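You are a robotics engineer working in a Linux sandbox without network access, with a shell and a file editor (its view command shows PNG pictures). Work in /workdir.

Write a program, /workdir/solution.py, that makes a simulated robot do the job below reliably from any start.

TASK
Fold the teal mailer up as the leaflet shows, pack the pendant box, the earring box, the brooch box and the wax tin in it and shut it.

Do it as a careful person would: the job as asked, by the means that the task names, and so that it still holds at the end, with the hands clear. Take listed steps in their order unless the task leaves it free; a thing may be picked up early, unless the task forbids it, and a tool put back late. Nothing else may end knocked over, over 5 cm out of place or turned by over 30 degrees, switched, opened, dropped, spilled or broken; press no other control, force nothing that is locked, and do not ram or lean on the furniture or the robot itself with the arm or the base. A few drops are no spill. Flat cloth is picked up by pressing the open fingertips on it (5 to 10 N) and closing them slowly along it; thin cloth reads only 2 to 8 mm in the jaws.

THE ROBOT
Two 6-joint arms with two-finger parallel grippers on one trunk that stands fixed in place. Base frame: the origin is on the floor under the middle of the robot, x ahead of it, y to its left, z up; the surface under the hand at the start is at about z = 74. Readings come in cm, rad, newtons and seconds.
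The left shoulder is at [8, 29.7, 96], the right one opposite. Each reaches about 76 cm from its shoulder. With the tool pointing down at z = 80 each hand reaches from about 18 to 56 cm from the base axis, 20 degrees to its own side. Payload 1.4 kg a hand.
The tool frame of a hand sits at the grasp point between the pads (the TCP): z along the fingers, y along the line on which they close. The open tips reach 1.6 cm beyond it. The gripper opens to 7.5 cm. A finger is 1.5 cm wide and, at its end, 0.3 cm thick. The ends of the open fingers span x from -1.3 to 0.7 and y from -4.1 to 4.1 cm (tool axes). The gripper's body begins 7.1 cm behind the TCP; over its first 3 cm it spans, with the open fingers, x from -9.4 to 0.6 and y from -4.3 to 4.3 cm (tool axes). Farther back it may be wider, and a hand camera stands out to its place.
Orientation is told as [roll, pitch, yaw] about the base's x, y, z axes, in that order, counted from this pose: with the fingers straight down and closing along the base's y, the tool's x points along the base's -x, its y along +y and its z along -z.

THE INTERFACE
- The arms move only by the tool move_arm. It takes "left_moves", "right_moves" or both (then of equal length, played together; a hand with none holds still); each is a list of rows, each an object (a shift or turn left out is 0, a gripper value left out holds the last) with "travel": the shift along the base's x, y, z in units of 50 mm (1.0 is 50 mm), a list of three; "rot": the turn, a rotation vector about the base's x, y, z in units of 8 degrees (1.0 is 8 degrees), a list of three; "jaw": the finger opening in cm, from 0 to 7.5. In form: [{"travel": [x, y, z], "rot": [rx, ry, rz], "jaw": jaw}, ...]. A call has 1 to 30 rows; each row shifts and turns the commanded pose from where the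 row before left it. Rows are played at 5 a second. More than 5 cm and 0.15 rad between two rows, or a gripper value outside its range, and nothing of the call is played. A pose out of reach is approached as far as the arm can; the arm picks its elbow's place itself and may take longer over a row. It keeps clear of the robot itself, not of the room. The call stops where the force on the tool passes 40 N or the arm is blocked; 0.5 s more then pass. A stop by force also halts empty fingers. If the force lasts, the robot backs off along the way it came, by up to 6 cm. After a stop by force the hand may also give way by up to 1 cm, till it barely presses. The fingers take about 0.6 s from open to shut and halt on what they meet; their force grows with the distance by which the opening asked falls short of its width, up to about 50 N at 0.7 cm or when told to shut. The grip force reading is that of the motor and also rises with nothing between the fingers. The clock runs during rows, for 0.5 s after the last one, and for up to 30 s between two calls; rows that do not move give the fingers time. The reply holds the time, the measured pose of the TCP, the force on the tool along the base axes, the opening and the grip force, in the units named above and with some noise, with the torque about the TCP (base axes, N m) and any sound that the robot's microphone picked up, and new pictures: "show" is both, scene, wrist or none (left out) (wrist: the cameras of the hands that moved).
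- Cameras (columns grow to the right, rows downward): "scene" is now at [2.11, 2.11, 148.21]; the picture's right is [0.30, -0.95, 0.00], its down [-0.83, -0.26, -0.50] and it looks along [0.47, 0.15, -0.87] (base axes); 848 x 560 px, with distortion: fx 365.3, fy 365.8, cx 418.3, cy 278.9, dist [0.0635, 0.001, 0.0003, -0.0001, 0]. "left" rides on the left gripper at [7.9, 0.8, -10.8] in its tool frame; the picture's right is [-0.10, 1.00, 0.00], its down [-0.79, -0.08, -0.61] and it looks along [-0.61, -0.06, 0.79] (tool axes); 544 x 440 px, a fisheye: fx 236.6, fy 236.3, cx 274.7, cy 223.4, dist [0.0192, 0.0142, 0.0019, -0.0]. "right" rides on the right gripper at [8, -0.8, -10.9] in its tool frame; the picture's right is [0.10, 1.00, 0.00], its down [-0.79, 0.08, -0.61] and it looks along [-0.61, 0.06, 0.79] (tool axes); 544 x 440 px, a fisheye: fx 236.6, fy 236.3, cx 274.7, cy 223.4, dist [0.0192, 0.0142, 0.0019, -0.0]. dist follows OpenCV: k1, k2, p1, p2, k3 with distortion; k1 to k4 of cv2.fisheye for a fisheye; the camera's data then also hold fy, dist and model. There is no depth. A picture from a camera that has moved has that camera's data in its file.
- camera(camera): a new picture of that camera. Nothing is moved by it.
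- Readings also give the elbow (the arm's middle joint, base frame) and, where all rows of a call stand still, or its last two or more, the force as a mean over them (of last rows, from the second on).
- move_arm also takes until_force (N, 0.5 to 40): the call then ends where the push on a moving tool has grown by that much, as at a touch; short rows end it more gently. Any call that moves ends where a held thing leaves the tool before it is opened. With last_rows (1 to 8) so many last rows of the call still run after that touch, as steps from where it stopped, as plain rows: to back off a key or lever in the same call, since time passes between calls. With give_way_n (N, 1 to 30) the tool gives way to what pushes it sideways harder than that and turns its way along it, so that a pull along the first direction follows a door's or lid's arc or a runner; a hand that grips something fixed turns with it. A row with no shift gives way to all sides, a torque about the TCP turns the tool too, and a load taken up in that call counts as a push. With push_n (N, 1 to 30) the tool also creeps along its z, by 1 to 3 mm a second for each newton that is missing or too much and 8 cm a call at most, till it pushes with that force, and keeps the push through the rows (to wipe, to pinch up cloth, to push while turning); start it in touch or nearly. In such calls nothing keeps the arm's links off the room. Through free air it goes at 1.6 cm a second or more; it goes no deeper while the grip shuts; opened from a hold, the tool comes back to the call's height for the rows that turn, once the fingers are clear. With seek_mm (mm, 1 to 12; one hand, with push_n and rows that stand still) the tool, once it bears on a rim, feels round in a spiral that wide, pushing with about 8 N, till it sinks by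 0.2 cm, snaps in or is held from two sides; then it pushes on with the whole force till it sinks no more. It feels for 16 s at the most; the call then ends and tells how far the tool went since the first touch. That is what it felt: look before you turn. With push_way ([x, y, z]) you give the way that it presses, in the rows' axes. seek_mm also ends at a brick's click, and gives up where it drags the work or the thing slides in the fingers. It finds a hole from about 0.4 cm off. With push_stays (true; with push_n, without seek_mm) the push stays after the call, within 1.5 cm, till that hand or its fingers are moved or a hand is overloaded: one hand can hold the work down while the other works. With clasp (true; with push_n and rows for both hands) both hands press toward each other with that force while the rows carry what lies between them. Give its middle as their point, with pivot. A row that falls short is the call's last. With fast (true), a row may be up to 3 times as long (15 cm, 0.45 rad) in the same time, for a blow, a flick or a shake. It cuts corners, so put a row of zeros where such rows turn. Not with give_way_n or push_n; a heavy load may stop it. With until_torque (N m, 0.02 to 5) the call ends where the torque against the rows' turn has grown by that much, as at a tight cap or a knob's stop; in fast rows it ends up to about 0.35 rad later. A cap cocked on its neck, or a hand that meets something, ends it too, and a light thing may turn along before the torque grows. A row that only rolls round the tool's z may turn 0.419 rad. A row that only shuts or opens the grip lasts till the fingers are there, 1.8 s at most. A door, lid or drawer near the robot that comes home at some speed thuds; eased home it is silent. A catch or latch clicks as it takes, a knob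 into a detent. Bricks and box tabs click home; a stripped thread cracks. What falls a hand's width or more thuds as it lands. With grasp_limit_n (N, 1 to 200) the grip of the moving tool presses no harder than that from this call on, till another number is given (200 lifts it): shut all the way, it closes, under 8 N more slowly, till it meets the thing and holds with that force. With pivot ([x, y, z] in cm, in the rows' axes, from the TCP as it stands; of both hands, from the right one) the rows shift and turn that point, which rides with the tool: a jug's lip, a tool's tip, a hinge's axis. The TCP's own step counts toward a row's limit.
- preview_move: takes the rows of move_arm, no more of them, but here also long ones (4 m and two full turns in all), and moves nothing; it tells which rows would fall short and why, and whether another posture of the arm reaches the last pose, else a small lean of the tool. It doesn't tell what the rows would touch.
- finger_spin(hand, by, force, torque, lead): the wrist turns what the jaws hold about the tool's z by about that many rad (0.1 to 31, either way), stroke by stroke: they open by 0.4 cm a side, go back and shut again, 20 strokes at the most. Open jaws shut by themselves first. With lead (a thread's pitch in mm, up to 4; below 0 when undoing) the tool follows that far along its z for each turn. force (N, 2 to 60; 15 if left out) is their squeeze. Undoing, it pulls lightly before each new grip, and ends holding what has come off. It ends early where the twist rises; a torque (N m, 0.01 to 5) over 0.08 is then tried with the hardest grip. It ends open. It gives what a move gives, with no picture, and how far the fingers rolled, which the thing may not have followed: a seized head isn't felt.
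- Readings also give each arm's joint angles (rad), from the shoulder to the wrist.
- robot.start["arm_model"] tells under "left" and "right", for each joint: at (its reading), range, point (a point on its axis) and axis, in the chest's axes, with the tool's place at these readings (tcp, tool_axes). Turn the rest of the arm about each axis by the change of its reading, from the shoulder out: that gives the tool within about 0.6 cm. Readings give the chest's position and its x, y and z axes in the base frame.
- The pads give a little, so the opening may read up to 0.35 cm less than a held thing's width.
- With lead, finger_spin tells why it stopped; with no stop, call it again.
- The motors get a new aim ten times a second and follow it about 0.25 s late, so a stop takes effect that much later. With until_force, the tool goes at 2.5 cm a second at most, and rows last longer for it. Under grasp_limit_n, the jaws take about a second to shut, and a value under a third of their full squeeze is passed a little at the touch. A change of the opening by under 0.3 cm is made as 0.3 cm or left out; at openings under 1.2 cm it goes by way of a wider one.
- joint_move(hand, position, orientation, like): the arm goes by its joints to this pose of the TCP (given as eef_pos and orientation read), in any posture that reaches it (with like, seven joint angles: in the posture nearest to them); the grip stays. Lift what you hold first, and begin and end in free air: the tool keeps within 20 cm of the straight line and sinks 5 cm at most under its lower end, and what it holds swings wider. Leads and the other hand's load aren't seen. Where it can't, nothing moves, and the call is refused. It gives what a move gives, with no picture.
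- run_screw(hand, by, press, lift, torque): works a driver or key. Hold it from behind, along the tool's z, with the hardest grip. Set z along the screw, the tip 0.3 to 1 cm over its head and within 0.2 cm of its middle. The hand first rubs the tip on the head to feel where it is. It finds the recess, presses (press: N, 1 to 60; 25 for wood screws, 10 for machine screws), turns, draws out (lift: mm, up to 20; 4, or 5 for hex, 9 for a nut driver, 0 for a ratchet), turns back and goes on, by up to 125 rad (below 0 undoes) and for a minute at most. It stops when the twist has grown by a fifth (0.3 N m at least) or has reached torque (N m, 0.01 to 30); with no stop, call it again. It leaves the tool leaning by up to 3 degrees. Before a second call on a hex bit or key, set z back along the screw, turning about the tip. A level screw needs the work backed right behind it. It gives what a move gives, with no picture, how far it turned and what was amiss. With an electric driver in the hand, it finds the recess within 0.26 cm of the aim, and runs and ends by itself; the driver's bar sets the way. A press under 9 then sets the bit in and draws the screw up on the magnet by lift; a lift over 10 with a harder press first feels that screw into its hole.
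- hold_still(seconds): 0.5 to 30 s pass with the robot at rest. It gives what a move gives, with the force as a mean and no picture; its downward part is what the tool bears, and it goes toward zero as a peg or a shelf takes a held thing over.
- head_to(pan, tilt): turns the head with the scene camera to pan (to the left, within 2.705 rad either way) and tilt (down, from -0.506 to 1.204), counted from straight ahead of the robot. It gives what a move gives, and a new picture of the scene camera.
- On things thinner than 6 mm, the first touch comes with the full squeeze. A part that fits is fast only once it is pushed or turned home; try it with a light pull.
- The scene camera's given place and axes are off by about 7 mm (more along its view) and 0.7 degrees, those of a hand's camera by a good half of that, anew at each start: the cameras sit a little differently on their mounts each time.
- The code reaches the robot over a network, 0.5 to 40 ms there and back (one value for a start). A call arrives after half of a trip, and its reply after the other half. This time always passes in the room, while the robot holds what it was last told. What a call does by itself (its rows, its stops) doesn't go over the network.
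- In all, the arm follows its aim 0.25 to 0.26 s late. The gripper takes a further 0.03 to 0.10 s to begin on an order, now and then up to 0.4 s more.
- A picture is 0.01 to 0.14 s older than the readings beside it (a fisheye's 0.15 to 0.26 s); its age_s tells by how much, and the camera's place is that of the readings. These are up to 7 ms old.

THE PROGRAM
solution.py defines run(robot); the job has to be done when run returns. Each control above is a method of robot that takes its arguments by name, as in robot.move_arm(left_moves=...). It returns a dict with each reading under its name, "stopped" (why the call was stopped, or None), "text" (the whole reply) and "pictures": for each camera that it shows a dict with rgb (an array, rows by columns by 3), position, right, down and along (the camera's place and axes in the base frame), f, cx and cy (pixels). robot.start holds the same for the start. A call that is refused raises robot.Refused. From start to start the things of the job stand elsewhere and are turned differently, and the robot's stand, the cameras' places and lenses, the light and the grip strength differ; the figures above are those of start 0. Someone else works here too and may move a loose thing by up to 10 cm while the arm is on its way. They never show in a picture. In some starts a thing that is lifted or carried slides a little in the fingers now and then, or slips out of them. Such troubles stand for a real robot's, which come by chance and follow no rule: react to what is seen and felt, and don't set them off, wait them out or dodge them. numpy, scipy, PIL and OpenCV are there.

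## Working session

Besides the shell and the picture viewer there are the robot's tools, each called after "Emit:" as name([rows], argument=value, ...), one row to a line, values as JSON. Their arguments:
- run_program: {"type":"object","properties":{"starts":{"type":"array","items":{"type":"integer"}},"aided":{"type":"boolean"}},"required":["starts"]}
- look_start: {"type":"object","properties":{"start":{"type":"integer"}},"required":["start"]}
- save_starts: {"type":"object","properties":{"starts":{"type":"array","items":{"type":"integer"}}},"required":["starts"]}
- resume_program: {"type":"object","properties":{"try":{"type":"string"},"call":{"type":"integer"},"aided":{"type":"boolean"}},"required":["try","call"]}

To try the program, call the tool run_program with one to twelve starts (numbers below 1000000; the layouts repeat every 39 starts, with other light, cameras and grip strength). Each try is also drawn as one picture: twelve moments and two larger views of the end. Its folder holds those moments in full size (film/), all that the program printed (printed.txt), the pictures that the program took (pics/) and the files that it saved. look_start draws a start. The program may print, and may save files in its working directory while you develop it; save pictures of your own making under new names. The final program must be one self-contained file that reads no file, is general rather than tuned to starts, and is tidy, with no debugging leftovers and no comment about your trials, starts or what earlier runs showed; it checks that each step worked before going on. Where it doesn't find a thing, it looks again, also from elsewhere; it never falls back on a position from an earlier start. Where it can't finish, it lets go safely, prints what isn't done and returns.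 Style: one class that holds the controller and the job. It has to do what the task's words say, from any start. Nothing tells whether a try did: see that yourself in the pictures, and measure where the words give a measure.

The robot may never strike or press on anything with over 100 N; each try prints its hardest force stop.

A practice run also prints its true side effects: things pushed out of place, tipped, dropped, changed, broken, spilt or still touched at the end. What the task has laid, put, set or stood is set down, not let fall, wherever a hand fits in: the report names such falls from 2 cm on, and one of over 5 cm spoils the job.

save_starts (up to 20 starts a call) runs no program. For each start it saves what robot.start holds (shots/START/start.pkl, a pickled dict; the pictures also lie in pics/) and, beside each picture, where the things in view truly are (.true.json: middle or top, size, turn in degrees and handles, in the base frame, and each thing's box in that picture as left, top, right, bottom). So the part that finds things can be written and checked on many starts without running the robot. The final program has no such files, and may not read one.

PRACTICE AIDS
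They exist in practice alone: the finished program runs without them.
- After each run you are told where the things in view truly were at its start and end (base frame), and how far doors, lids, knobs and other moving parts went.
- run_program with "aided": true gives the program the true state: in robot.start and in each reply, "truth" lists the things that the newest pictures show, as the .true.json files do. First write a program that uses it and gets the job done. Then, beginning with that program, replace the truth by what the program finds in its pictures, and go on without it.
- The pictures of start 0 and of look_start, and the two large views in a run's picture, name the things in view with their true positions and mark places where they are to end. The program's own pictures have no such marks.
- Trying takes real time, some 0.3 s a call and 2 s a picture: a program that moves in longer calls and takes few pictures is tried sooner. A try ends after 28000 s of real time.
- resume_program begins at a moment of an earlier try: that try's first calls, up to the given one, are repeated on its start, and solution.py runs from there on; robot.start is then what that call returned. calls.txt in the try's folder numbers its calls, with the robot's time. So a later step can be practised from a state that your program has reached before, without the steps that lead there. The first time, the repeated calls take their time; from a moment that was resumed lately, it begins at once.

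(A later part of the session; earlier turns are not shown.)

Emit:
run_program(starts=[0,1,2,3,4,5,6,7,8,9,10,17], aided=true)

```text
start 0: the program crashed; ended at 68 s after 58 calls; force stops 0; side effects: none; picture: runs/062_start0/film.png
truly, at the start (base frame, cm): teal mailer middle [36.8, 8.3, 74.1], turned -95.0 degrees; pendant box middle [53.7, 33.1, 74.9], turned 94.0 degrees; teal mailer inside top [37.2, 8.3, 74.3], turned -95.0 degrees; earring box middle [40.8, -16.0, 74.9], turned -132.0 degrees; brooch box middle [50.2, -15.8, 74.9], turned 177.0 degrees; wax tin middle [46.0, 35.4, 74.8], turned 90.0 degrees; teal mailer right front ear middle [28.3, -1.8, 74.1], turned to -0.0 degrees (shut 90.0, open 0.0); teal mailer right wall top middle [35.7, -6.1, 74.1], turned to -0.0 degrees (shut 90.0, open 0.0); teal mailer right outer wall middle [35.9, -3.2, 74.1], turned to -0.0 degrees (shut 90.0, open 0.0); teal mailer right inner wall middle [35.4, -9.0, 74.1], turned to -0.0 degrees (shut 90.0, open 0.0); teal mailer front wall middle [29.1, 8.9, 74.1], turned to 0.0 degrees (shut 90.0, open 0.0); teal mailer left front ear middle [30.1, 19.6, 74.1], turned to -0.0 degrees (shut 90.0, open 0.0); teal mailer right back ear middle [43.6, -3.0, 74.1], turned to 0.0 degrees (shut 90.0, open 0.0); teal mailer left inner wall middle [38.2, 25.6, 74.1], turned to -0.0 degrees (shut 90.0, open 0.0); teal mailer left wall top middle [38.0, 22.7, 74.1], turned to -0.0 degrees (shut 90.0, open 0.0); teal mailer left outer wall middle [37.8, 19.8, 74.1], turned to -0.0 degrees (shut 90.0, open 0.0)
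truly, at the end (base frame, cm): teal mailer middle [36.8, 8.3, 74.1], turned -95.0 degrees; pendant box middle [53.7, 33.1, 74.9], turned 94.0 degrees; teal mailer inside top [37.2, 8.3, 74.3], turned -95.0 degrees; earring box middle [40.8, -16.0, 74.9], turned -132.0 degrees; brooch box middle [50.2, -15.8, 74.9], turned 177.0 degrees; wax tin middle [46.0, 35.4, 74.8], turned 90.0 degrees; teal mailer left inner wall middle [38.2, 25.6, 74.1], turned to -0.0 degrees (shut 90.0, open 0.0); teal mailer left front ear middle [30.1, 19.6, 74.1], turned to -0.0 degrees (shut 90.0, open 0.0); teal mailer left wall top middle [38.0, 22.7, 74.1], turned to -0.0 degrees (shut 90.0, open 0.0); teal mailer left outer wall middle [37.8, 19.8, 74.1], turned to -0.0 degrees (shut 90.0, open 0.0); teal mailer left back ear middle [45.3, 18.4, 74.1], turned to 0.0 degrees (shut 90.0, open 0.0); teal mailer front wall middle [29.1, 8.9, 74.1], turned to 0.0 degrees (shut 90.0, open 0.0); teal mailer right inner wall middle [35.4, -9.0, 74.1], turned to -0.0 degrees (shut 90.0, open 0.0); teal mailer right wall top middle [35.7, -6.1, 74.1], turned to -0.0 degrees (shut 90.0, open 0.0); teal mailer left lid wing middle [53.1, 16.6, 74.1], turned to 0.0 degrees (shut 90.0, open 0.0); teal mailer back wall middle [44.6, 7.7, 74.1], turned to -0.0 degrees (shut 90.0, open 0.0)
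truly, parts that move: teal mailer right front ear turns from 90 (shut) to 0 (open) degrees: -0 at the start, -0 to -0 on the way, -0 at the end; teal mailer right wall top turns from 90 (shut) to 0 (open) degrees: -0 at the start, -0 to -0 on the way, -0 at the end; teal mailer right outer wall turns from 90 (shut) to 0 (open) degrees: -0 at the start, -0 to -0 on the way, -0 at the end; teal mailer right inner wall turns from 90 (shut) to 0 (open) degrees: -0 at the start, -0 to -0 on the way, -0 at the end; teal mailer front wall turns from 90 (shut) to 0 (open) degrees: 0 at the start, 0 to 0 on the way, 0 at the end; teal mailer left front ear turns from 90 (shut) to 0 (open) degrees: -0 at the start, -0 to -0 on the way, -0 at the end; teal mailer right back ear turns from 90 (shut) to 0 (open) degrees: 0 at the start, 0 to 0 on the way, 0 at the end; teal mailer left inner wall turns from 90 (shut) to 0 (open) degrees: -0 at the start, -0 to -0 on the way, -0 at the end
cal True [36.88  8.15 -4.25] true [36.8   8.3  -4.63] cpu 3.3 views 16
Traceback (most recent call last):
  File "solution.py", line 1079, in run
    try: f(robot)
         ~^^^^^^^
  File "solution.py", line 1092, in run
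    j.wait(0.5); j.record('parked',[j.snap('left'),j.snap('right'),j.snap()]); j.save('cal')
                                                                               ~~~~~~^^^^^^^
  File "solution.py", line 1021, in save
    pickle.dump(d,open(name+'.pkl','wb')); print('== saved',name,'call',s.robot.n,'t',s.reading['t'])
    ~~~~~~~~~~~^^^^^^^^^^^^^^^^^^^^^^^^^^
_pickle.PicklingError: Can't pickle <class '<run_path>.Dev'>: import of module '<run_path>' failed

start 1: the program crashed; ended at 69 s after 58 calls; force stops 0; side effects: none; picture: runs/062_start1/film.png
truly, at the start (base frame, cm): teal mailer middle [37.6, 3.3, 74.1], turned -102.0 degrees; pendant box middle [67.6, 23.7, 74.9], turned -159.0 degrees; teal mailer inside top [38.0, 3.2, 74.3], turned -102.0 degrees; earring box middle [47.9, -14.1, 74.9], turned -72.0 degrees; brooch box middle [60.6, -19.2, 74.9], turned 78.0 degrees; wax tin middle [53.5, 31.0, 74.8], turned -30.0 degrees; teal mailer right wall top middle [34.6, -10.9, 74.1], turned to -0.0 degrees (shut 90.0, open 0.0); teal mailer right inner wall middle [34.0, -13.7, 74.1], turned to -0.0 degrees (shut 90.0, open 0.0); teal mailer right outer wall middle [35.2, -8.0, 74.1], turned to -0.0 degrees (shut 90.0, open 0.0); teal mailer right front ear middle [27.9, -5.6, 74.1], turned to -0.0 degrees (shut 90.0, open 0.0); teal mailer right back ear middle [42.9, -8.8, 74.1], turned to 0.0 degrees (shut 90.0, open 0.0); teal mailer front wall middle [30.0, 4.9, 74.1], turned to 0.0 degrees (shut 90.0, open 0.0); teal mailer back wall middle [45.3, 1.6, 74.1], turned to -0.0 degrees (shut 90.0, open 0.0); teal mailer right lid wing middle [50.8, -9.4, 74.1], turned to 0.0 degrees (shut 90.0, open 0.0); teal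 mailer lid middle [52.7, 0.0, 74.1], turned to -0.0 degrees (shut 90.0, open 0.0); teal mailer left front ear middle [32.4, 15.4, 74.1], turned to -0.0 degrees (shut 90.0, open 0.0)
truly, at the end (base frame, cm): teal mailer middle [37.6, 3.3, 74.1], turned -102.0 degrees; pendant box middle [67.6, 23.7, 74.9], turned -159.0 degrees; teal mailer inside top [38.0, 3.2, 74.3], turned -102.0 degrees; earring box middle [47.9, -14.1, 74.9], turned -72.0 degrees; brooch box middle [60.6, -19.2, 74.9], turned 78.0 degrees; wax tin middle [53.5, 31.0, 74.8], turned -30.0 degrees; teal mailer left inner wall middle [41.3, 20.3, 74.1], turned to -0.0 degrees (shut 90.0, open 0.0); teal mailer left front ear middle [32.4, 15.4, 74.1], turned to -0.0 degrees (shut 90.0, open 0.0); teal mailer left wall top middle [40.7, 17.4, 74.1], turned to -0.0 degrees (shut 90.0, open 0.0); teal mailer right inner wall middle [34.0, -13.7, 74.1], turned to -0.0 degrees (shut 90.0, open 0.0); teal mailer left outer wall middle [40.1, 14.5, 74.1], turned to -0.0 degrees (shut 90.0, open 0.0); teal mailer right wall top middle [34.6, -10.9, 74.1], turned to -0.0 degrees (shut 90.0, open 0.0); teal mailer right outer wall middle [35.2, -8.0, 74.1], turned to -0.0 degrees (shut 90.0, open 0.0); teal mailer right front ear middle [27.9, -5.6, 74.1], turned to -0.0 degrees (shut 90.0, open 0.0); teal mailer left back ear middle [47.4, 12.2, 74.1], turned to 0.0 degrees (shut 90.0, open 0.0); teal mailer front wall middle [30.0, 4.9, 74.1], turned to 0.0 degrees (shut 90.0, open 0.0)
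truly, parts that move: teal mailer right wall top turns from 90 (shut) to 0 (open) degrees: -0 at the start, -0 to -0 on the way, -0 at the end; teal mailer right inner wall turns from 90 (shut) to 0 (open) degrees: -0 at the start, -0 to -0 on the way, -0 at the end; teal mailer right outer wall turns from 90 (shut) to 0 (open) degrees: -0 at the start, -0 to -0 on the way, -0 at the end; teal mailer right front ear turns from 90 (shut) to 0 (open) degrees: -0 at the start, -0 to -0 on the way, -0 at the end; teal mailer right back ear turns from 90 (shut) to 0 (open) degrees: 0 at the start, 0 to 0 on the way, 0 at the end; teal mailer front wall turns from 90 (shut) to 0 (open) degrees: 0 at the start, 0 to 0 on the way, 0 at the end; teal mailer back wall turns from 90 (shut) to 0 (open) degrees: -0 at the start, -0 to -0 on the way, -0 at the end; teal mailer right lid wing turns from 90 (shut) to 0 (open) degrees: 0 at the start, 0 to 0 on the way, 0 at the end
cal True [ 38.34   3.73 -11.23] true [ 37.6    3.3  -12.16] cpu 3.0 views 16
Traceback (most recent call last):
  File "solution.py", line 1079, in run
    try: f(robot)
         ~^^^^^^^
  File "solution.py", line 1092, in run
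    j.wait(0.5); j.record('parked',[j.snap('left'),j.snap('right'),j.snap()]); j.save('cal')
                                                                               ~~~~~~^^^^^^^
  File "solution.py", line 1021, in save
    pickle.dump(d,open(name+'.pkl','wb')); print('== saved',name,'call',s.robot.n,'t',s.reading['t'])
    ~~~~~~~~~~~^^^^^^^^^^^^^^^^^^^^^^^^^^
_pickle.PicklingError: Can't pickle <class '<run_path>.Dev'>: import of module '<run_path>' failed

start 2: the program crashed; ended at 68 s after 58 calls; force stops 0; side effects: none; picture: runs/062_start2/film.png
truly, at the start (base frame, cm): teal mailer middle [47.1, -5.0, 74.1], turned -100.0 degrees; pendant box middle [48.3, 19.0, 74.9], turned 3.0 degrees; teal mailer inside top [47.4, -5.0, 74.3], turned -100.0 degrees; earring box middle [69.6, -22.3, 74.9], turned 92.0 degrees; brooch box middle [64.7, -31.8, 74.9], turned 67.0 degrees; wax tin middle [69.1, 11.8, 74.8], turned -89.0 degrees; teal mailer right front ear middle [37.7, -14.3, 74.1], turned to -0.0 degrees (shut 90.0, open 0.0); teal mailer right inner wall middle [44.2, -22.1, 74.1], turned to -0.0 degrees (shut 90.0, open 0.0); teal mailer right wall top middle [44.6, -19.2, 74.1], turned to -0.0 degrees (shut 90.0, open 0.0); teal mailer right outer wall middle [45.1, -16.3, 74.1], turned to -0.0 degrees (shut 90.0, open 0.0); teal mailer front wall middle [39.4, -3.7, 74.1], turned to 0.0 degrees (shut 90.0, open 0.0); teal mailer right back ear middle [52.8, -16.8, 74.1], turned to 0.0 degrees (shut 90.0, open 0.0); teal mailer left front ear middle [41.3, 6.9, 74.1], turned to -0.0 degrees (shut 90.0, open 0.0); teal mailer back wall middle [54.8, -6.3, 74.1], turned to -0.0 degrees (shut 90.0, open 0.0);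 teal mailer left outer wall middle [49.0, 6.4, 74.1], turned to -0.0 degrees (shut 90.0, open 0.0); teal mailer right lid wing middle [60.8, -17.0, 74.1], turned to 0.0 degrees (shut 90.0, open 0.0)
truly, at the end (base frame, cm): teal mailer middle [47.1, -5.0, 74.1], turned -100.0 degrees; pendant box middle [48.3, 19.0, 74.9], turned 3.0 degrees; teal mailer inside top [47.4, -5.0, 74.3], turned -100.0 degrees; earring box middle [69.6, -22.3, 74.9], turned 92.0 degrees; brooch box middle [64.7, -31.8, 74.9], turned 67.0 degrees; wax tin middle [69.1, 11.8, 74.8], turned -89.0 degrees; teal mailer right inner wall middle [44.2, -22.1, 74.1], turned to -0.0 degrees (shut 90.0, open 0.0); teal mailer right front ear middle [37.7, -14.3, 74.1], turned to -0.0 degrees (shut 90.0, open 0.0); teal mailer right wall top middle [44.6, -19.2, 74.1], turned to -0.0 degrees (shut 90.0, open 0.0); teal mailer right outer wall middle [45.1, -16.3, 74.1], turned to -0.0 degrees (shut 90.0, open 0.0); teal mailer left front ear middle [41.3, 6.9, 74.1], turned to -0.0 degrees (shut 90.0, open 0.0); teal mailer right back ear middle [52.8, -16.8, 74.1], turned to 0.0 degrees (shut 90.0, open 0.0); teal mailer left inner wall middle [49.9, 12.2, 74.1], turned to -0.0 degrees (shut 90.0, open 0.0); teal mailer front wall middle [39.4, -3.7, 74.1], turned to 0.0 degrees (shut 90.0, open 0.0); teal mailer left wall top middle [49.5, 9.3, 74.1], turned to -0.0 degrees (shut 90.0, open 0.0); teal mailer left outer wall middle [49.0, 6.4, 74.1], turned to -0.0 degrees (shut 90.0, open 0.0)
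truly, parts that move: teal mailer right front ear turns from 90 (shut) to 0 (open) degrees: -0 at the start, -0 to -0 on the way, -0 at the end; teal mailer right inner wall turns from 90 (shut) to 0 (open) degrees: -0 at the start, -0 to -0 on the way, -0 at the end; teal mailer right wall top turns from 90 (shut) to 0 (open) degrees: -0 at the start, -0 to -0 on the way, -0 at the end; teal mailer right outer wall turns from 90 (shut) to 0 (open) degrees: -0 at the start, -0 to -0 on the way, -0 at the end; teal mailer front wall turns from 90 (shut) to 0 (open) degrees: 0 at the start, 0 to 0 on the way, 0 at the end; teal mailer right back ear turns from 90 (shut) to 0 (open) degrees: 0 at the start, 0 to 0 on the way, 0 at the end; teal mailer left front ear turns from 90 (shut) to 0 (open) degrees: -0 at the start, -0 to -0 on the way, -0 at the end; teal mailer back wall turns from 90 (shut) to 0 (open) degrees: -0 at the start, -0 to -0 on the way, -0 at the end
cal True [46.32 -4.8  -9.35] true [47.1  -5.   -9.59] cpu 3.4 views 16
Traceback (most recent call last):
  File "solution.py", line 1079, in run
    try: f(robot)
         ~^^^^^^^
  File "solution.py", line 1092, in run
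    j.wait(0.5); j.record('parked',[j.snap('left'),j.snap('right'),j.snap()]); j.save('cal')
                                                                               ~~~~~~^^^^^^^
  File "solution.py", line 1021, in save
    pickle.dump(d,open(name+'.pkl','wb')); print('== saved',name,'call',s.robot.n,'t',s.reading['t'])
    ~~~~~~~~~~~^^^^^^^^^^^^^^^^^^^^^^^^^^
_pickle.PicklingError: Can't pickle <class '<run_path>.Dev'>: import of module '<run_path>' failed

start 3: the program crashed; ended at 69 s after 58 calls; force stops 0; side effects: none; picture: runs/062_start3/film.png
truly, at the start (base frame, cm): teal mailer middle [46.1, -7.0, 74.1], turned -59.0 degrees; pendant box middle [46.8, 26.8, 74.9], turned 158.0 degrees; teal mailer inside top [46.4, -6.8, 74.3], turned -59.0 degrees; earring box middle [65.6, -14.4, 74.9], turned 60.0 degrees; brooch box middle [31.5, -16.3, 74.9], turned 74.0 degrees; wax tin middle [63.1, 26.6, 74.8], turned 10.0 degrees; teal mailer front wall middle [39.5, -11.0, 74.1], turned to 0.0 degrees (shut 90.0, open 0.0); teal mailer left front ear middle [34.0, -1.8, 74.1], turned to -0.0 degrees (shut 90.0, open 0.0); teal mailer right front ear middle [45.1, -20.1, 74.1], turned to -0.0 degrees (shut 90.0, open 0.0); teal mailer left outer wall middle [40.1, 2.9, 74.1], turned to -0.0 degrees (shut 90.0, open 0.0); teal mailer left wall top middle [38.6, 5.4, 74.1], turned to -0.0 degrees (shut 90.0, open 0.0); teal mailer left inner wall middle [37.1, 7.9, 74.1], turned to -0.0 degrees (shut 90.0, open 0.0); teal mailer right outer wall middle [52.1, -16.8, 74.1], turned to -0.0 degrees (shut 90.0, open 0.0); teal mailer back wall middle [52.8, -2.9, 74.1], turned to -0.0 degrees (shut 90.0, open 0.0); teal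 mailer left back ear middle [47.1, 6.2, 74.1], turned to 0.0 degrees (shut 90.0, open 0.0); teal mailer right wall top middle [53.6, -19.3, 74.1], turned to -0.0 degrees (shut 90.0, open 0.0)
truly, at the end (base frame, cm): teal mailer middle [46.1, -7.0, 74.1], turned -59.0 degrees; pendant box middle [46.8, 26.8, 74.9], turned 158.0 degrees; teal mailer inside top [46.4, -6.8, 74.3], turned -59.0 degrees; earring box middle [65.6, -14.4, 74.9], turned 60.0 degrees; brooch box middle [31.5, -16.3, 74.9], turned 74.0 degrees; wax tin middle [63.1, 26.6, 74.8], turned 10.0 degrees; teal mailer right front ear middle [45.1, -20.1, 74.1], turned to -0.0 degrees (shut 90.0, open 0.0); teal mailer front wall middle [39.5, -11.0, 74.1], turned to 0.0 degrees (shut 90.0, open 0.0); teal mailer left inner wall middle [37.1, 7.9, 74.1], turned to -0.0 degrees (shut 90.0, open 0.0); teal mailer right wall top middle [53.6, -19.3, 74.1], turned to -0.0 degrees (shut 90.0, open 0.0); teal mailer right outer wall middle [52.1, -16.8, 74.1], turned to -0.0 degrees (shut 90.0, open 0.0); teal mailer right inner wall middle [55.1, -21.8, 74.1], turned to -0.0 degrees (shut 90.0, open 0.0); teal mailer left wall top middle [38.6, 5.4, 74.1], turned to -0.0 degrees (shut 90.0, open 0.0); teal mailer left front ear middle [34.0, -1.8, 74.1], turned to -0.0 degrees (shut 90.0, open 0.0); teal mailer left outer wall middle [40.1, 2.9, 74.1], turned to -0.0 degrees (shut 90.0, open 0.0); teal mailer left back ear middle [47.1, 6.2, 74.1], turned to 0.0 degrees (shut 90.0, open 0.0)
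truly, parts that move: teal mailer front wall turns from 90 (shut) to 0 (open) degrees: 0 at the start, 0 to 0 on the way, 0 at the end; teal mailer left front ear turns from 90 (shut) to 0 (open) degrees: -0 at the start, -0 to -0 on the way, -0 at the end; teal mailer right front ear turns from 90 (shut) to 0 (open) degrees: -0 at the start, -0 to -0 on the way, -0 at the end; teal mailer left outer wall turns from 90 (shut) to 0 (open) degrees: -0 at the start, -0 to -0 on the way, -0 at the end; teal mailer left wall top turns from 90 (shut) to 0 (open) degrees: -0 at the start, -0 to -0 on the way, -0 at the end; teal mailer left inner wall turns from 90 (shut) to 0 (open) degrees: -0 at the start, -0 to -0 on the way, -0 at the end; teal mailer right outer wall turns from 90 (shut) to 0 (open) degrees: -0 at the start, -0 to -0 on the way, -0 at the end; teal mailer back wall turns from 90 (shut) to 0 (open) degrees: -0 at the start, -0 to -0 on the way, -0 at the end
cal True [46.38 -5.81 32.44] true [46.1  -7.   31.27] cpu 3.8 views 16
Traceback (most recent call last):
  File "solution.py", line 1079, in run
    try: f(robot)
         ~^^^^^^^
  File "solution.py", line 1092, in run
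    j.wait(0.5); j.record('parked',[j.snap('left'),j.snap('right'),j.snap()]); j.save('cal')
                                                                               ~~~~~~^^^^^^^
  File "solution.py", line 1021, in save
    pickle.dump(d,open(name+'.pkl','wb')); print('== saved',name,'call',s.robot.n,'t',s.reading['t'])
    ~~~~~~~~~~~^^^^^^^^^^^^^^^^^^^^^^^^^^
_pickle.PicklingError: Can't pickle <class '<run_path>.Dev'>: import of module '<run_path>' failed

start 4: the program crashed; ended at 68 s after 58 calls; force stops 0; side effects: none; picture: runs/062_start4/film.png
truly, at the start (base frame, cm): teal mailer middle [49.4, -5.5, 74.1], turned -91.0 degrees; pendant box middle [57.4, 17.2, 74.9], turned -144.0 degrees; teal mailer inside top [49.8, -5.5, 74.3], turned -91.0 degrees; earring box middle [68.7, -24.7, 74.9], turned 102.0 degrees; brooch box middle [45.2, -30.4, 74.9], turned -18.0 degrees; wax tin middle [72.1, 9.7, 74.8], turned -78.0 degrees; teal mailer right front ear middle [41.6, -16.1, 74.1], turned to -0.0 degrees (shut 90.0, open 0.0); teal mailer right wall top middle [49.2, -20.0, 74.1], turned to -0.0 degrees (shut 90.0, open 0.0); teal mailer right outer wall middle [49.2, -17.0, 74.1], turned to -0.0 degrees (shut 90.0, open 0.0); teal mailer right inner wall middle [49.1, -22.9, 74.1], turned to -0.0 degrees (shut 90.0, open 0.0); teal mailer front wall middle [41.6, -5.4, 74.1], turned to 0.0 degrees (shut 90.0, open 0.0); teal mailer right back ear middle [56.9, -16.4, 74.1], turned to 0.0 degrees (shut 90.0, open 0.0); teal mailer left front ear middle [41.9, 5.3, 74.1], turned to -0.0 degrees (shut 90.0, open 0.0); teal mailer back wall middle [57.2, -5.7, 74.1], turned to -0.0 degrees (shut 90.0, open 0.0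); teal mailer left outer wall middle [49.6, 6.0, 74.1], turned to -0.0 degrees (shut 90.0, open 0.0); teal mailer right lid wing middle [64.8, -15.4, 74.1], turned to 0.0 degrees (shut 90.0, open 0.0)
truly, at the end (base frame, cm): teal mailer middle [49.4, -5.5, 74.1], turned -91.0 degrees; pendant box middle [57.4, 17.2, 74.9], turned -144.0 degrees; teal mailer inside top [49.8, -5.5, 74.3], turned -91.0 degrees; earring box middle [68.7, -24.7, 74.9], turned 102.0 degrees; brooch box middle [45.2, -30.4, 74.9], turned -18.0 degrees; wax tin middle [72.1, 9.7, 74.8], turned -78.0 degrees; teal mailer right front ear middle [41.6, -16.1, 74.1], turned to -0.0 degrees (shut 90.0, open 0.0); teal mailer right inner wall middle [49.1, -22.9, 74.1], turned to -0.0 degrees (shut 90.0, open 0.0); teal mailer right wall top middle [49.2, -20.0, 74.1], turned to -0.0 degrees (shut 90.0, open 0.0); teal mailer right outer wall middle [49.2, -17.0, 74.1], turned to -0.0 degrees (shut 90.0, open 0.0); teal mailer left inner wall middle [49.7, 11.9, 74.1], turned to -0.0 degrees (shut 90.0, open 0.0); teal mailer front wall middle [41.6, -5.4, 74.1], turned to 0.0 degrees (shut 90.0, open 0.0); teal mailer left front ear middle [41.9, 5.3, 74.1], turned to -0.0 degrees (shut 90.0, open 0.0); teal mailer left wall top middle [49.7, 9.0, 74.1], turned to -0.0 degrees (shut 90.0, open 0.0); teal mailer right back ear middle [56.9, -16.4, 74.1], turned to 0.0 degrees (shut 90.0, open 0.0); teal mailer left outer wall middle [49.6, 6.0, 74.1], turned to -0.0 degrees (shut 90.0, open 0.0)
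truly, parts that move: teal mailer right front ear turns from 90 (shut) to 0 (open) degrees: -0 at the start, -0 to -0 on the way, -0 at the end; teal mailer right wall top turns from 90 (shut) to 0 (open) degrees: -0 at the start, -0 to -0 on the way, -0 at the end; teal mailer right outer wall turns from 90 (shut) to 0 (open) degrees: -0 at the start, -0 to -0 on the way, -0 at the end; teal mailer right inner wall turns from 90 (shut) to 0 (open) degrees: -0 at the start, -0 to -0 on the way, -0 at the end; teal mailer front wall turns from 90 (shut) to 0 (open) degrees: 0 at the start, 0 to 0 on the way, 0 at the end; teal mailer right back ear turns from 90 (shut) to 0 (open) degrees: 0 at the start, 0 to 0 on the way, 0 at the end; teal mailer left front ear turns from 90 (shut) to 0 (open) degrees: -0 at the start, -0 to -0 on the way, -0 at the end; teal mailer back wall turns from 90 (shut) to 0 (open) degrees: -0 at the start, -0 to -0 on the way, -0 at the end
cal True [48.95 -5.44 -0.9 ] true [49.4  -5.5  -0.98] cpu 3.6 views 16
Traceback (most recent call last):
  File "solution.py", line 1079, in run
    try: f(robot)
         ~^^^^^^^
  File "solution.py", line 1092, in run
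    j.wait(0.5); j.record('parked',[j.snap('left'),j.snap('right'),j.snap()]); j.save('cal')
                                                                               ~~~~~~^^^^^^^
  File "solution.py", line 1021, in save
    pickle.dump(d,open(name+'.pkl','wb')); print('== saved',name,'call',s.robot.n,'t',s.reading['t'])
    ~~~~~~~~~~~^^^^^^^^^^^^^^^^^^^^^^^^^^
_pickle.PicklingError: Can't pickle <class '<run_path>.Dev'>: import of module '<run_path>' failed

start 5: the program crashed; ended at 69 s after 58 calls; force stops 0; side effects: none; picture: runs/062_start5/film.png
truly, at the start (base frame, cm): teal mailer middle [44.4, -5.1, 74.1], turned -74.0 degrees; pendant box middle [61.9, 18.3, 74.9], turned -109.0 degrees; teal mailer inside top [44.8, -5.0, 74.3], turned -74.0 degrees; earring box middle [66.7, -18.6, 74.9], turned -125.0 degrees; brooch box middle [54.9, -29.5, 74.9], turned -48.0 degrees; wax tin middle [42.9, 25.8, 74.8], turned -141.0 degrees; teal mailer front wall middle [36.9, -7.2, 74.1], turned to 0.0 degrees (shut 90.0, open 0.0); teal mailer right front ear middle [39.9, -17.4, 74.1], turned to -0.0 degrees (shut 90.0, open 0.0); teal mailer left inner wall middle [39.7, 11.7, 74.1], turned to -0.0 degrees (shut 90.0, open 0.0); teal mailer left front ear middle [34.2, 3.2, 74.1], turned to -0.0 degrees (shut 90.0, open 0.0); teal mailer left wall top middle [40.5, 8.9, 74.1], turned to -0.0 degrees (shut 90.0, open 0.0); teal mailer left outer wall middle [41.3, 6.0, 74.1], turned to -0.0 degrees (shut 90.0, open 0.0); teal mailer right outer wall middle [47.5, -16.1, 74.1], turned to -0.0 degrees (shut 90.0, open 0.0); teal mailer right wall top middle [48.3, -19.0, 74.1], turned to -0.0 degrees (shut 90.0, open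 0.0); teal mailer left back ear middle [48.9, 7.3, 74.1], turned to 0.0 degrees (shut 90.0, open 0.0); teal mailer right inner wall middle [49.1, -21.8, 74.1], turned to -0.0 degrees (shut 90.0, open 0.0)
truly, at the end (base frame, cm): teal mailer middle [44.4, -5.1, 74.1], turned -74.0 degrees; pendant box middle [61.9, 18.3, 74.9], turned -109.0 degrees; teal mailer inside top [44.8, -5.0, 74.3], turned -74.0 degrees; earring box middle [66.7, -18.6, 74.9], turned -125.0 degrees; brooch box middle [54.9, -29.5, 74.9], turned -48.0 degrees; wax tin middle [42.9, 25.8, 74.8], turned -141.0 degrees; teal mailer right front ear middle [39.9, -17.4, 74.1], turned to -0.0 degrees (shut 90.0, open 0.0); teal mailer right inner wall middle [49.1, -21.8, 74.1], turned to -0.0 degrees (shut 90.0, open 0.0); teal mailer left inner wall middle [39.7, 11.7, 74.1], turned to -0.0 degrees (shut 90.0, open 0.0); teal mailer right wall top middle [48.3, -19.0, 74.1], turned to -0.0 degrees (shut 90.0, open 0.0); teal mailer right outer wall middle [47.5, -16.1, 74.1], turned to -0.0 degrees (shut 90.0, open 0.0); teal mailer left wall top middle [40.5, 8.9, 74.1], turned to -0.0 degrees (shut 90.0, open 0.0); teal mailer front wall middle [36.9, -7.2, 74.1], turned to 0.0 degrees (shut 90.0, open 0.0); teal mailer left outer wall middle [41.3, 6.0, 74.1], turned to -0.0 degrees (shut 90.0, open 0.0); teal mailer left front ear middle [34.2, 3.2, 74.1], turned to -0.0 degrees (shut 90.0, open 0.0); teal mailer right back ear middle [54.7, -13.3, 74.1], turned to 0.0 degrees (shut 90.0, open 0.0)
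truly, parts that move: teal mailer front wall turns from 90 (shut) to 0 (open) degrees: 0 at the start, 0 to 0 on the way, 0 at the end; teal mailer right front ear turns from 90 (shut) to 0 (open) degrees: -0 at the start, -0 to -0 on the way, -0 at the end; teal mailer left inner wall turns from 90 (shut) to 0 (open) degrees: -0 at the start, -0 to -0 on the way, -0 at the end; teal mailer left front ear turns from 90 (shut) to 0 (open) degrees: -0 at the start, -0 to -0 on the way, -0 at the end; teal mailer left wall top turns from 90 (shut) to 0 (open) degrees: -0 at the start, -0 to -0 on the way, -0 at the end; teal mailer left outer wall turns from 90 (shut) to 0 (open) degrees: -0 at the start, -0 to -0 on the way, -0 at the end; teal mailer right outer wall turns from 90 (shut) to 0 (open) degrees: -0 at the start, -0 to -0 on the way, -0 at the end; teal mailer right wall top turns from 90 (shut) to 0 (open) degrees: -0 at the start, -0 to -0 on the way, -0 at the end
cal True [44.24 -4.09 17.09] true [44.4  -5.1  15.67] cpu 3.2 views 16
Traceback (most recent call last):
  File "solution.py", line 1079, in run
    try: f(robot)
         ~^^^^^^^
  File "solution.py", line 1092, in run
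    j.wait(0.5); j.record('parked',[j.snap('left'),j.snap('right'),j.snap()]); j.save('cal')
                                                                               ~~~~~~^^^^^^^
  File "solution.py", line 1021, in save
    pickle.dump(d,open(name+'.pkl','wb')); print('== saved',name,'call',s.robot.n,'t',s.reading['t'])
    ~~~~~~~~~~~^^^^^^^^^^^^^^^^^^^^^^^^^^
_pickle.PicklingError: Can't pickle <class '<run_path>.Dev'>: import of module '<run_path>' failed

start 6: the program crashed; ended at 69 s after 58 calls; force stops 0; side effects: none; picture: runs/062_start6/film.png
truly, at the start (base frame, cm): teal mailer middle [34.9, 6.6, 74.1], turned -104.0 degrees; pendant box middle [57.7, 17.2, 74.9], turned 18.0 degrees; teal mailer inside top [35.3, 6.5, 74.3], turned -104.0 degrees; earring box middle [32.4, -19.0, 74.9], turned 42.0 degrees; brooch box middle [52.4, -24.3, 74.9], turned -41.0 degrees; wax tin middle [29.8, 30.6, 74.8], turned -33.0 degrees; teal mailer right inner wall middle [30.8, -10.3, 74.1], turned to -0.0 degrees (shut 90.0, open 0.0); teal mailer left outer wall middle [37.6, 17.8, 74.1], turned to -0.0 degrees (shut 90.0, open 0.0); teal mailer left wall top middle [38.3, 20.7, 74.1], turned to -0.0 degrees (shut 90.0, open 0.0); teal mailer left front ear middle [30.0, 18.8, 74.1], turned to -0.0 degrees (shut 90.0, open 0.0); teal mailer right wall top middle [31.5, -7.5, 74.1], turned to -0.0 degrees (shut 90.0, open 0.0); teal mailer left inner wall middle [39.0, 23.5, 74.1], turned to -0.0 degrees (shut 90.0, open 0.0); teal mailer right outer wall middle [32.2, -4.6, 74.1], turned to -0.0 degrees (shut 90.0, open 0.0); teal mailer right back ear middle [39.8, -5.6, 74.1], turned to 0.0 degrees (shut 90.0, open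 0.0); teal mailer left back ear middle [44.9, 15.2, 74.1], turned to 0.0 degrees (shut 90.0, open 0.0); teal mailer right front ear middle [24.9, -2.0, 74.1], turned to -0.0 degrees (shut 90.0, open 0.0)
truly, at the end (base frame, cm): teal mailer middle [34.9, 6.6, 74.1], turned -104.0 degrees; pendant box middle [57.7, 17.2, 74.9], turned 18.0 degrees; teal mailer inside top [35.3, 6.5, 74.3], turned -104.0 degrees; earring box middle [32.4, -19.0, 74.9], turned 42.0 degrees; brooch box middle [52.4, -24.3, 74.9], turned -41.0 degrees; wax tin middle [29.8, 30.6, 74.8], turned -33.0 degrees; teal mailer left inner wall middle [39.0, 23.5, 74.1], turned to -0.0 degrees (shut 90.0, open 0.0); teal mailer left front ear middle [30.0, 18.8, 74.1], turned to -0.0 degrees (shut 90.0, open 0.0); teal mailer left wall top middle [38.3, 20.7, 74.1], turned to -0.0 degrees (shut 90.0, open 0.0); teal mailer left outer wall middle [37.6, 17.8, 74.1], turned to -0.0 degrees (shut 90.0, open 0.0); teal mailer right inner wall middle [30.8, -10.3, 74.1], turned to -0.0 degrees (shut 90.0, open 0.0); teal mailer left back ear middle [44.9, 15.2, 74.1], turned to 0.0 degrees (shut 90.0, open 0.0); teal mailer front wall middle [27.4, 8.5, 74.1], turned to 0.0 degrees (shut 90.0, open 0.0); teal mailer right wall top middle [31.5, -7.5, 74.1], turned to -0.0 degrees (shut 90.0, open 0.0); teal mailer right outer wall middle [32.2, -4.6, 74.1], turned to -0.0 degrees (shut 90.0, open 0.0); teal mailer right back ear middle [39.8, -5.6, 74.1], turned to 0.0 degrees (shut 90.0, open 0.0)
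truly, parts that move: teal mailer right inner wall turns from 90 (shut) to 0 (open) degrees: -0 at the start, -0 to -0 on the way, -0 at the end; teal mailer left outer wall turns from 90 (shut) to 0 (open) degrees: -0 at the start, -0 to -0 on the way, -0 at the end; teal mailer left wall top turns from 90 (shut) to 0 (open) degrees: -0 at the start, -0 to -0 on the way, -0 at the end; teal mailer left front ear turns from 90 (shut) to 0 (open) degrees: -0 at the start, -0 to -0 on the way, -0 at the end; teal mailer right wall top turns from 90 (shut) to 0 (open) degrees: -0 at the start, -0 to -0 on the way, -0 at the end; teal mailer left inner wall turns from 90 (shut) to 0 (open) degrees: -0 at the start, -0 to -0 on the way, -0 at the end; teal mailer right outer wall turns from 90 (shut) to 0 (open) degrees: -0 at the start, -0 to -0 on the way, -0 at the end; teal mailer right back ear turns from 90 (shut) to 0 (open) degrees: 0 at the start, 0 to 0 on the way, 0 at the end
cal True [ 34.44   6.68 -13.09] true [ 34.9    6.6  -13.62] cpu 3.2 views 16
Traceback (most recent call last):
  File "solution.py", line 1079, in run
    try: f(robot)
         ~^^^^^^^
  File "solution.py", line 1092, in run
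    j.wait(0.5); j.record('parked',[j.snap('left'),j.snap('right'),j.snap()]); j.save('cal')
                                                                               ~~~~~~^^^^^^^
  File "solution.py", line 1021, in save
    pickle.dump(d,open(name+'.pkl','wb')); print('== saved',name,'call',s.robot.n,'t',s.reading['t'])
    ~~~~~~~~~~~^^^^^^^^^^^^^^^^^^^^^^^^^^
_pickle.PicklingError: Can't pickle <class '<run_path>.Dev'>: import of module '<run_path>' failed

start 7: the program crashed; ended at 68 s after 58 calls; force stops 0; side effects: none; picture: runs/062_start7/film.png
truly, at the start (base frame, cm): teal mailer middle [45.8, -8.0, 74.1], turned -113.0 degrees; pendant box middle [44.7, 17.2, 74.9], turned 3.0 degrees; teal mailer inside top [46.1, -8.1, 74.3], turned -113.0 degrees; earring box middle [45.2, -32.5, 74.9], turned 153.0 degrees; brooch box middle [60.3, -31.4, 74.9], turned -124.0 degrees; wax tin middle [57.2, 19.5, 74.8], turned 149.0 degrees; teal mailer right inner wall middle [39.0, -24.0, 74.1], turned to -0.0 degrees (shut 90.0, open 0.0); teal mailer right wall top middle [40.1, -21.3, 74.1], turned to -0.0 degrees (shut 90.0, open 0.0); teal mailer right front ear middle [34.5, -14.8, 74.1], turned to -0.0 degrees (shut 90.0, open 0.0); teal mailer right outer wall middle [41.3, -18.5, 74.1], turned to -0.0 degrees (shut 90.0, open 0.0); teal mailer right back ear middle [48.7, -20.8, 74.1], turned to 0.0 degrees (shut 90.0, open 0.0); teal mailer front wall middle [38.6, -4.9, 74.1], turned to 0.0 degrees (shut 90.0, open 0.0); teal mailer right lid wing middle [56.3, -22.8, 74.1], turned to 0.0 degrees (shut 90.0, open 0.0); teal mailer back wall middle [53.0, -11.0, 74.1], turned to -0.0 degrees (shut 90.0, open 0.0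); teal mailer lid middle [60.0, -14.0, 74.1], turned to -0.0 degrees (shut 90.0, open 0.0); teal mailer left front ear middle [42.9, 4.9, 74.1], turned to -0.0 degrees (shut 90.0, open 0.0)
truly, at the end (base frame, cm): teal mailer middle [45.8, -8.0, 74.1], turned -113.0 degrees; pendant box middle [44.7, 17.2, 74.9], turned 3.0 degrees; teal mailer inside top [46.1, -8.1, 74.3], turned -113.0 degrees; earring box middle [45.2, -32.5, 74.9], turned 153.0 degrees; brooch box middle [60.3, -31.4, 74.9], turned -124.0 degrees; wax tin middle [57.2, 19.5, 74.8], turned 149.0 degrees; teal mailer right inner wall middle [39.0, -24.0, 74.1], turned to -0.0 degrees (shut 90.0, open 0.0); teal mailer right wall top middle [40.1, -21.3, 74.1], turned to -0.0 degrees (shut 90.0, open 0.0); teal mailer right front ear middle [34.5, -14.8, 74.1], turned to -0.0 degrees (shut 90.0, open 0.0); teal mailer right outer wall middle [41.3, -18.5, 74.1], turned to -0.0 degrees (shut 90.0, open 0.0); teal mailer right back ear middle [48.7, -20.8, 74.1], turned to 0.0 degrees (shut 90.0, open 0.0); teal mailer right lid wing middle [56.3, -22.8, 74.1], turned to 0.0 degrees (shut 90.0, open 0.0); teal mailer front wall middle [38.6, -4.9, 74.1], turned to 0.0 degrees (shut 90.0, open 0.0); teal mailer left front ear middle [42.9, 4.9, 74.1], turned to -0.0 degrees (shut 90.0, open 0.0); teal mailer back wall middle [53.0, -11.0, 74.1], turned to -0.0 degrees (shut 90.0, open 0.0); teal mailer left inner wall middle [52.5, 8.1, 74.1], turned to -0.0 degrees (shut 90.0, open 0.0)
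truly, parts that move: teal mailer right inner wall turns from 90 (shut) to 0 (open) degrees: -0 at the start, -0 to -0 on the way, -0 at the end; teal mailer right wall top turns from 90 (shut) to 0 (open) degrees: -0 at the start, -0 to -0 on the way, -0 at the end; teal mailer right front ear turns from 90 (shut) to 0 (open) degrees: -0 at the start, -0 to -0 on the way, -0 at the end; teal mailer right outer wall turns from 90 (shut) to 0 (open) degrees: -0 at the start, -0 to -0 on the way, -0 at the end; teal mailer right back ear turns from 90 (shut) to 0 (open) degrees: 0 at the start, 0 to 0 on the way, 0 at the end; teal mailer front wall turns from 90 (shut) to 0 (open) degrees: 0 at the start, 0 to 0 on the way, 0 at the end; teal mailer right lid wing turns from 90 (shut) to 0 (open) degrees: 0 at the start, 0 to 0 on the way, 0 at the end; teal mailer back wall turns from 90 (shut) to 0 (open) degrees: -0 at the start, -0 to -0 on the way, -0 at the end
cal True [ 44.99  -7.73 -23.11] true [ 45.8   -8.   -23.04] cpu 3.4 views 16
Traceback (most recent call last):
  File "solution.py", line 1079, in run
    try: f(robot)
         ~^^^^^^^
  File "solution.py", line 1092, in run
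    j.wait(0.5); j.record('parked',[j.snap('left'),j.snap('right'),j.snap()]); j.save('cal')
                                                                               ~~~~~~^^^^^^^
  File "solution.py", line 1021, in save
    pickle.dump(d,open(name+'.pkl','wb')); print('== saved',name,'call',s.robot.n,'t',s.reading['t'])
    ~~~~~~~~~~~^^^^^^^^^^^^^^^^^^^^^^^^^^
_pickle.PicklingError: Can't pickle <class '<run_path>.Dev'>: import of module '<run_path>' failed

start 8: the program crashed; ended at 68 s after 58 calls; force stops 0; side effects: none; picture: runs/062_start8/film.png
truly, at the start (base frame, cm): teal mailer middle [29.8, 1.1, 74.1], turned -126.0 degrees; pendant box middle [50.1, 24.3, 74.9], turned 38.0 degrees; teal mailer inside top [30.1, 0.9, 74.3], turned -126.0 degrees; earring box middle [48.2, -23.7, 74.9], turned -55.0 degrees; brooch box middle [35.7, -31.8, 74.9], turned 101.0 degrees; wax tin middle [53.9, 13.6, 74.8], turned 103.0 degrees; teal mailer right back ear middle [29.6, -12.0, 74.1], turned to 0.0 degrees (shut 90.0, open 0.0); teal mailer right lid wing middle [36.5, -15.8, 74.1], turned to 0.0 degrees (shut 90.0, open 0.0); teal mailer right outer wall middle [22.9, -8.1, 74.1], turned to -0.0 degrees (shut 90.0, open 0.0); teal mailer back wall middle [36.0, -3.5, 74.1], turned to -0.0 degrees (shut 90.0, open 0.0); teal mailer right wall top middle [21.2, -10.5, 74.1], turned to -0.0 degrees (shut 90.0, open 0.0); teal mailer lid middle [42.2, -8.0, 74.1], turned to -0.0 degrees (shut 90.0, open 0.0); teal mailer right inner wall middle [19.4, -12.9, 74.1], turned to -0.0 degrees (shut 90.0, open 0.0); teal mailer tuck flap middle [48.0, -12.3, 74.1], turned to -0.0 degrees (shut 90.0, open 0.0); teal mailer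 right front ear middle [17.2, -2.9, 74.1], turned to -0.0 degrees (shut 90.0, open 0.0); teal mailer front wall middle [23.5, 5.8, 74.1], turned to 0.0 degrees (shut 90.0, open 0.0)
truly, at the end (base frame, cm): teal mailer middle [29.8, 1.1, 74.1], turned -126.0 degrees; pendant box middle [50.1, 24.3, 74.9], turned 38.0 degrees; teal mailer inside top [30.1, 0.9, 74.3], turned -126.0 degrees; earring box middle [48.2, -23.7, 74.9], turned -55.0 degrees; brooch box middle [35.7, -31.8, 74.9], turned 101.0 degrees; wax tin middle [53.9, 13.6, 74.8], turned 103.0 degrees; teal mailer right lid wing middle [36.5, -15.8, 74.1], turned to 0.0 degrees (shut 90.0, open 0.0); teal mailer left front ear middle [29.9, 14.3, 74.1], turned to -0.0 degrees (shut 90.0, open 0.0); teal mailer right back ear middle [29.6, -12.0, 74.1], turned to 0.0 degrees (shut 90.0, open 0.0); teal mailer right inner wall middle [19.4, -12.9, 74.1], turned to -0.0 degrees (shut 90.0, open 0.0); teal mailer left inner wall middle [40.1, 15.1, 74.1], turned to -0.0 degrees (shut 90.0, open 0.0); teal mailer left wall top middle [38.3, 12.8, 74.1], turned to -0.0 degrees (shut 90.0, open 0.0); teal mailer right wall top middle [21.2, -10.5, 74.1], turned to -0.0 degrees (shut 90.0, open 0.0); teal mailer left outer wall middle [36.6, 10.4, 74.1], turned to -0.0 degrees (shut 90.0, open 0.0); teal mailer right outer wall middle [22.9, -8.1, 74.1], turned to -0.0 degrees (shut 90.0, open 0.0); teal mailer front wall middle [23.5, 5.8, 74.1], turned to 0.0 degrees (shut 90.0, open 0.0)
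truly, parts that move: teal mailer right back ear turns from 90 (shut) to 0 (open) degrees: 0 at the start, 0 to 0 on the way, 0 at the end; teal mailer right lid wing turns from 90 (shut) to 0 (open) degrees: 0 at the start, 0 to 0 on the way, 0 at the end; teal mailer right outer wall turns from 90 (shut) to 0 (open) degrees: -0 at the start, -0 to -0 on the way, -0 at the end; teal mailer back wall turns from 90 (shut) to 0 (open) degrees: -0 at the start, -0 to -0 on the way, -0 at the end; teal mailer right wall top turns from 90 (shut) to 0 (open) degrees: -0 at the start, -0 to -0 on the way, -0 at the end; teal mailer lid turns from 90 (shut) to 0 (open) degrees: -0 at the start, -0 to -0 on the way, -0 at the end; teal mailer right inner wall turns from 90 (shut) to 0 (open) degrees: -0 at the start, -0 to -0 on the way, -0 at the end; teal mailer tuck flap turns from 90 (shut) to 0 (open) degrees: -0 at the start, -0 to -0 on the way, -0 at the end
cal True [ 29.23   0.89 -37.58] true [ 29.8    1.1  -36.43] cpu 3.5 views 16
Traceback (most recent call last):
  File "solution.py", line 1079, in run
    try: f(robot)
         ~^^^^^^^
  File "solution.py", line 1092, in run
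    j.wait(0.5); j.record('parked',[j.snap('left'),j.snap('right'),j.snap()]); j.save('cal')
                                                                               ~~~~~~^^^^^^^
  File "solution.py", line 1021, in save
    pickle.dump(d,open(name+'.pkl','wb')); print('== saved',name,'call',s.robot.n,'t',s.reading['t'])
    ~~~~~~~~~~~^^^^^^^^^^^^^^^^^^^^^^^^^^
_pickle.PicklingError: Can't pickle <class '<run_path>.Dev'>: import of module '<run_path>' failed

start 9: the program crashed; ended at 70 s after 58 calls; force stops 0; side effects: none; picture: runs/062_start9/film.png
truly, at the start (base frame, cm): teal mailer middle [47.1, -8.4, 74.1], turned -73.0 degrees; pendant box middle [64.8, 30.3, 74.9], turned -77.0 degrees; teal mailer inside top [47.5, -8.2, 74.3], turned -73.0 degrees; earring box middle [65.8, -26.2, 74.9], turned 30.0 degrees; brooch box middle [71.8, -18.6, 74.9], turned 141.0 degrees; wax tin middle [68.2, 13.2, 74.8], turned 110.0 degrees; teal mailer right front ear middle [42.9, -20.9, 74.1], turned to -0.0 degrees (shut 90.0, open 0.0); teal mailer front wall middle [39.7, -10.6, 74.1], turned to 0.0 degrees (shut 90.0, open 0.0); teal mailer right outer wall middle [50.5, -19.4, 74.1], turned to -0.0 degrees (shut 90.0, open 0.0); teal mailer right wall top middle [51.3, -22.2, 74.1], turned to -0.0 degrees (shut 90.0, open 0.0); teal mailer left inner wall middle [42.0, 8.3, 74.1], turned to -0.0 degrees (shut 90.0, open 0.0); teal mailer right inner wall middle [52.2, -25.0, 74.1], turned to -0.0 degrees (shut 90.0, open 0.0); teal mailer left wall top middle [42.9, 5.5, 74.1], turned to -0.0 degrees (shut 90.0, open 0.0); teal mailer left front ear middle [36.6, -0.3, 74.1], turned to -0.0 degrees (shut 90.0, open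 0.0); teal mailer left outer wall middle [43.7, 2.6, 74.1], turned to -0.0 degrees (shut 90.0, open 0.0); teal mailer right back ear middle [57.6, -16.4, 74.1], turned to 0.0 degrees (shut 90.0, open 0.0)
truly, at the end (base frame, cm): teal mailer middle [47.1, -8.4, 74.1], turned -73.0 degrees; pendant box middle [64.8, 30.3, 74.9], turned -77.0 degrees; teal mailer inside top [47.5, -8.2, 74.3], turned -73.0 degrees; earring box middle [65.8, -26.2, 74.9], turned 30.0 degrees; brooch box middle [71.8, -18.6, 74.9], turned 141.0 degrees; wax tin middle [68.2, 13.2, 74.8], turned 110.0 degrees; teal mailer right front ear middle [42.9, -20.9, 74.1], turned to -0.0 degrees (shut 90.0, open 0.0); teal mailer right inner wall middle [52.2, -25.0, 74.1], turned to -0.0 degrees (shut 90.0, open 0.0); teal mailer front wall middle [39.7, -10.6, 74.1], turned to 0.0 degrees (shut 90.0, open 0.0); teal mailer right wall top middle [51.3, -22.2, 74.1], turned to -0.0 degrees (shut 90.0, open 0.0); teal mailer right outer wall middle [50.5, -19.4, 74.1], turned to -0.0 degrees (shut 90.0, open 0.0); teal mailer left inner wall middle [42.0, 8.3, 74.1], turned to -0.0 degrees (shut 90.0, open 0.0); teal mailer left wall top middle [42.9, 5.5, 74.1], turned to -0.0 degrees (shut 90.0, open 0.0); teal mailer right back ear middle [57.6, -16.4, 74.1], turned to 0.0 degrees (shut 90.0, open 0.0); teal mailer left front ear middle [36.6, -0.3, 74.1], turned to -0.0 degrees (shut 90.0, open 0.0); teal mailer left outer wall middle [43.7, 2.6, 74.1], turned to -0.0 degrees (shut 90.0, open 0.0)
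truly, parts that move: teal mailer right front ear turns from 90 (shut) to 0 (open) degrees: -0 at the start, -0 to -0 on the way, -0 at the end; teal mailer front wall turns from 90 (shut) to 0 (open) degrees: 0 at the start, 0 to 0 on the way, 0 at the end; teal mailer right outer wall turns from 90 (shut) to 0 (open) degrees: -0 at the start, -0 to -0 on the way, -0 at the end; teal mailer right wall top turns from 90 (shut) to 0 (open) degrees: -0 at the start, -0 to -0 on the way, -0 at the end; teal mailer left inner wall turns from 90 (shut) to 0 (open) degrees: -0 at the start, -0 to -0 on the way, -0 at the end; teal mailer right inner wall turns from 90 (shut) to 0 (open) degrees: -0 at the start, -0 to -0 on the way, -0 at the end; teal mailer left wall top turns from 90 (shut) to 0 (open) degrees: -0 at the start, -0 to -0 on the way, -0 at the end; teal mailer left front ear turns from 90 (shut) to 0 (open) degrees: -0 at the start, -0 to -0 on the way, -0 at the end
cal True [46.67 -9.05 15.96] true [47.1 -8.4 17. ] cpu 3.5 views 16
Traceback (most recent call last):
  File "solution.py", line 1079, in run
    try: f(robot)
         ~^^^^^^^
  File "solution.py", line 1092, in run
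    j.wait(0.5); j.record('parked',[j.snap('left'),j.snap('right'),j.snap()]); j.save('cal')
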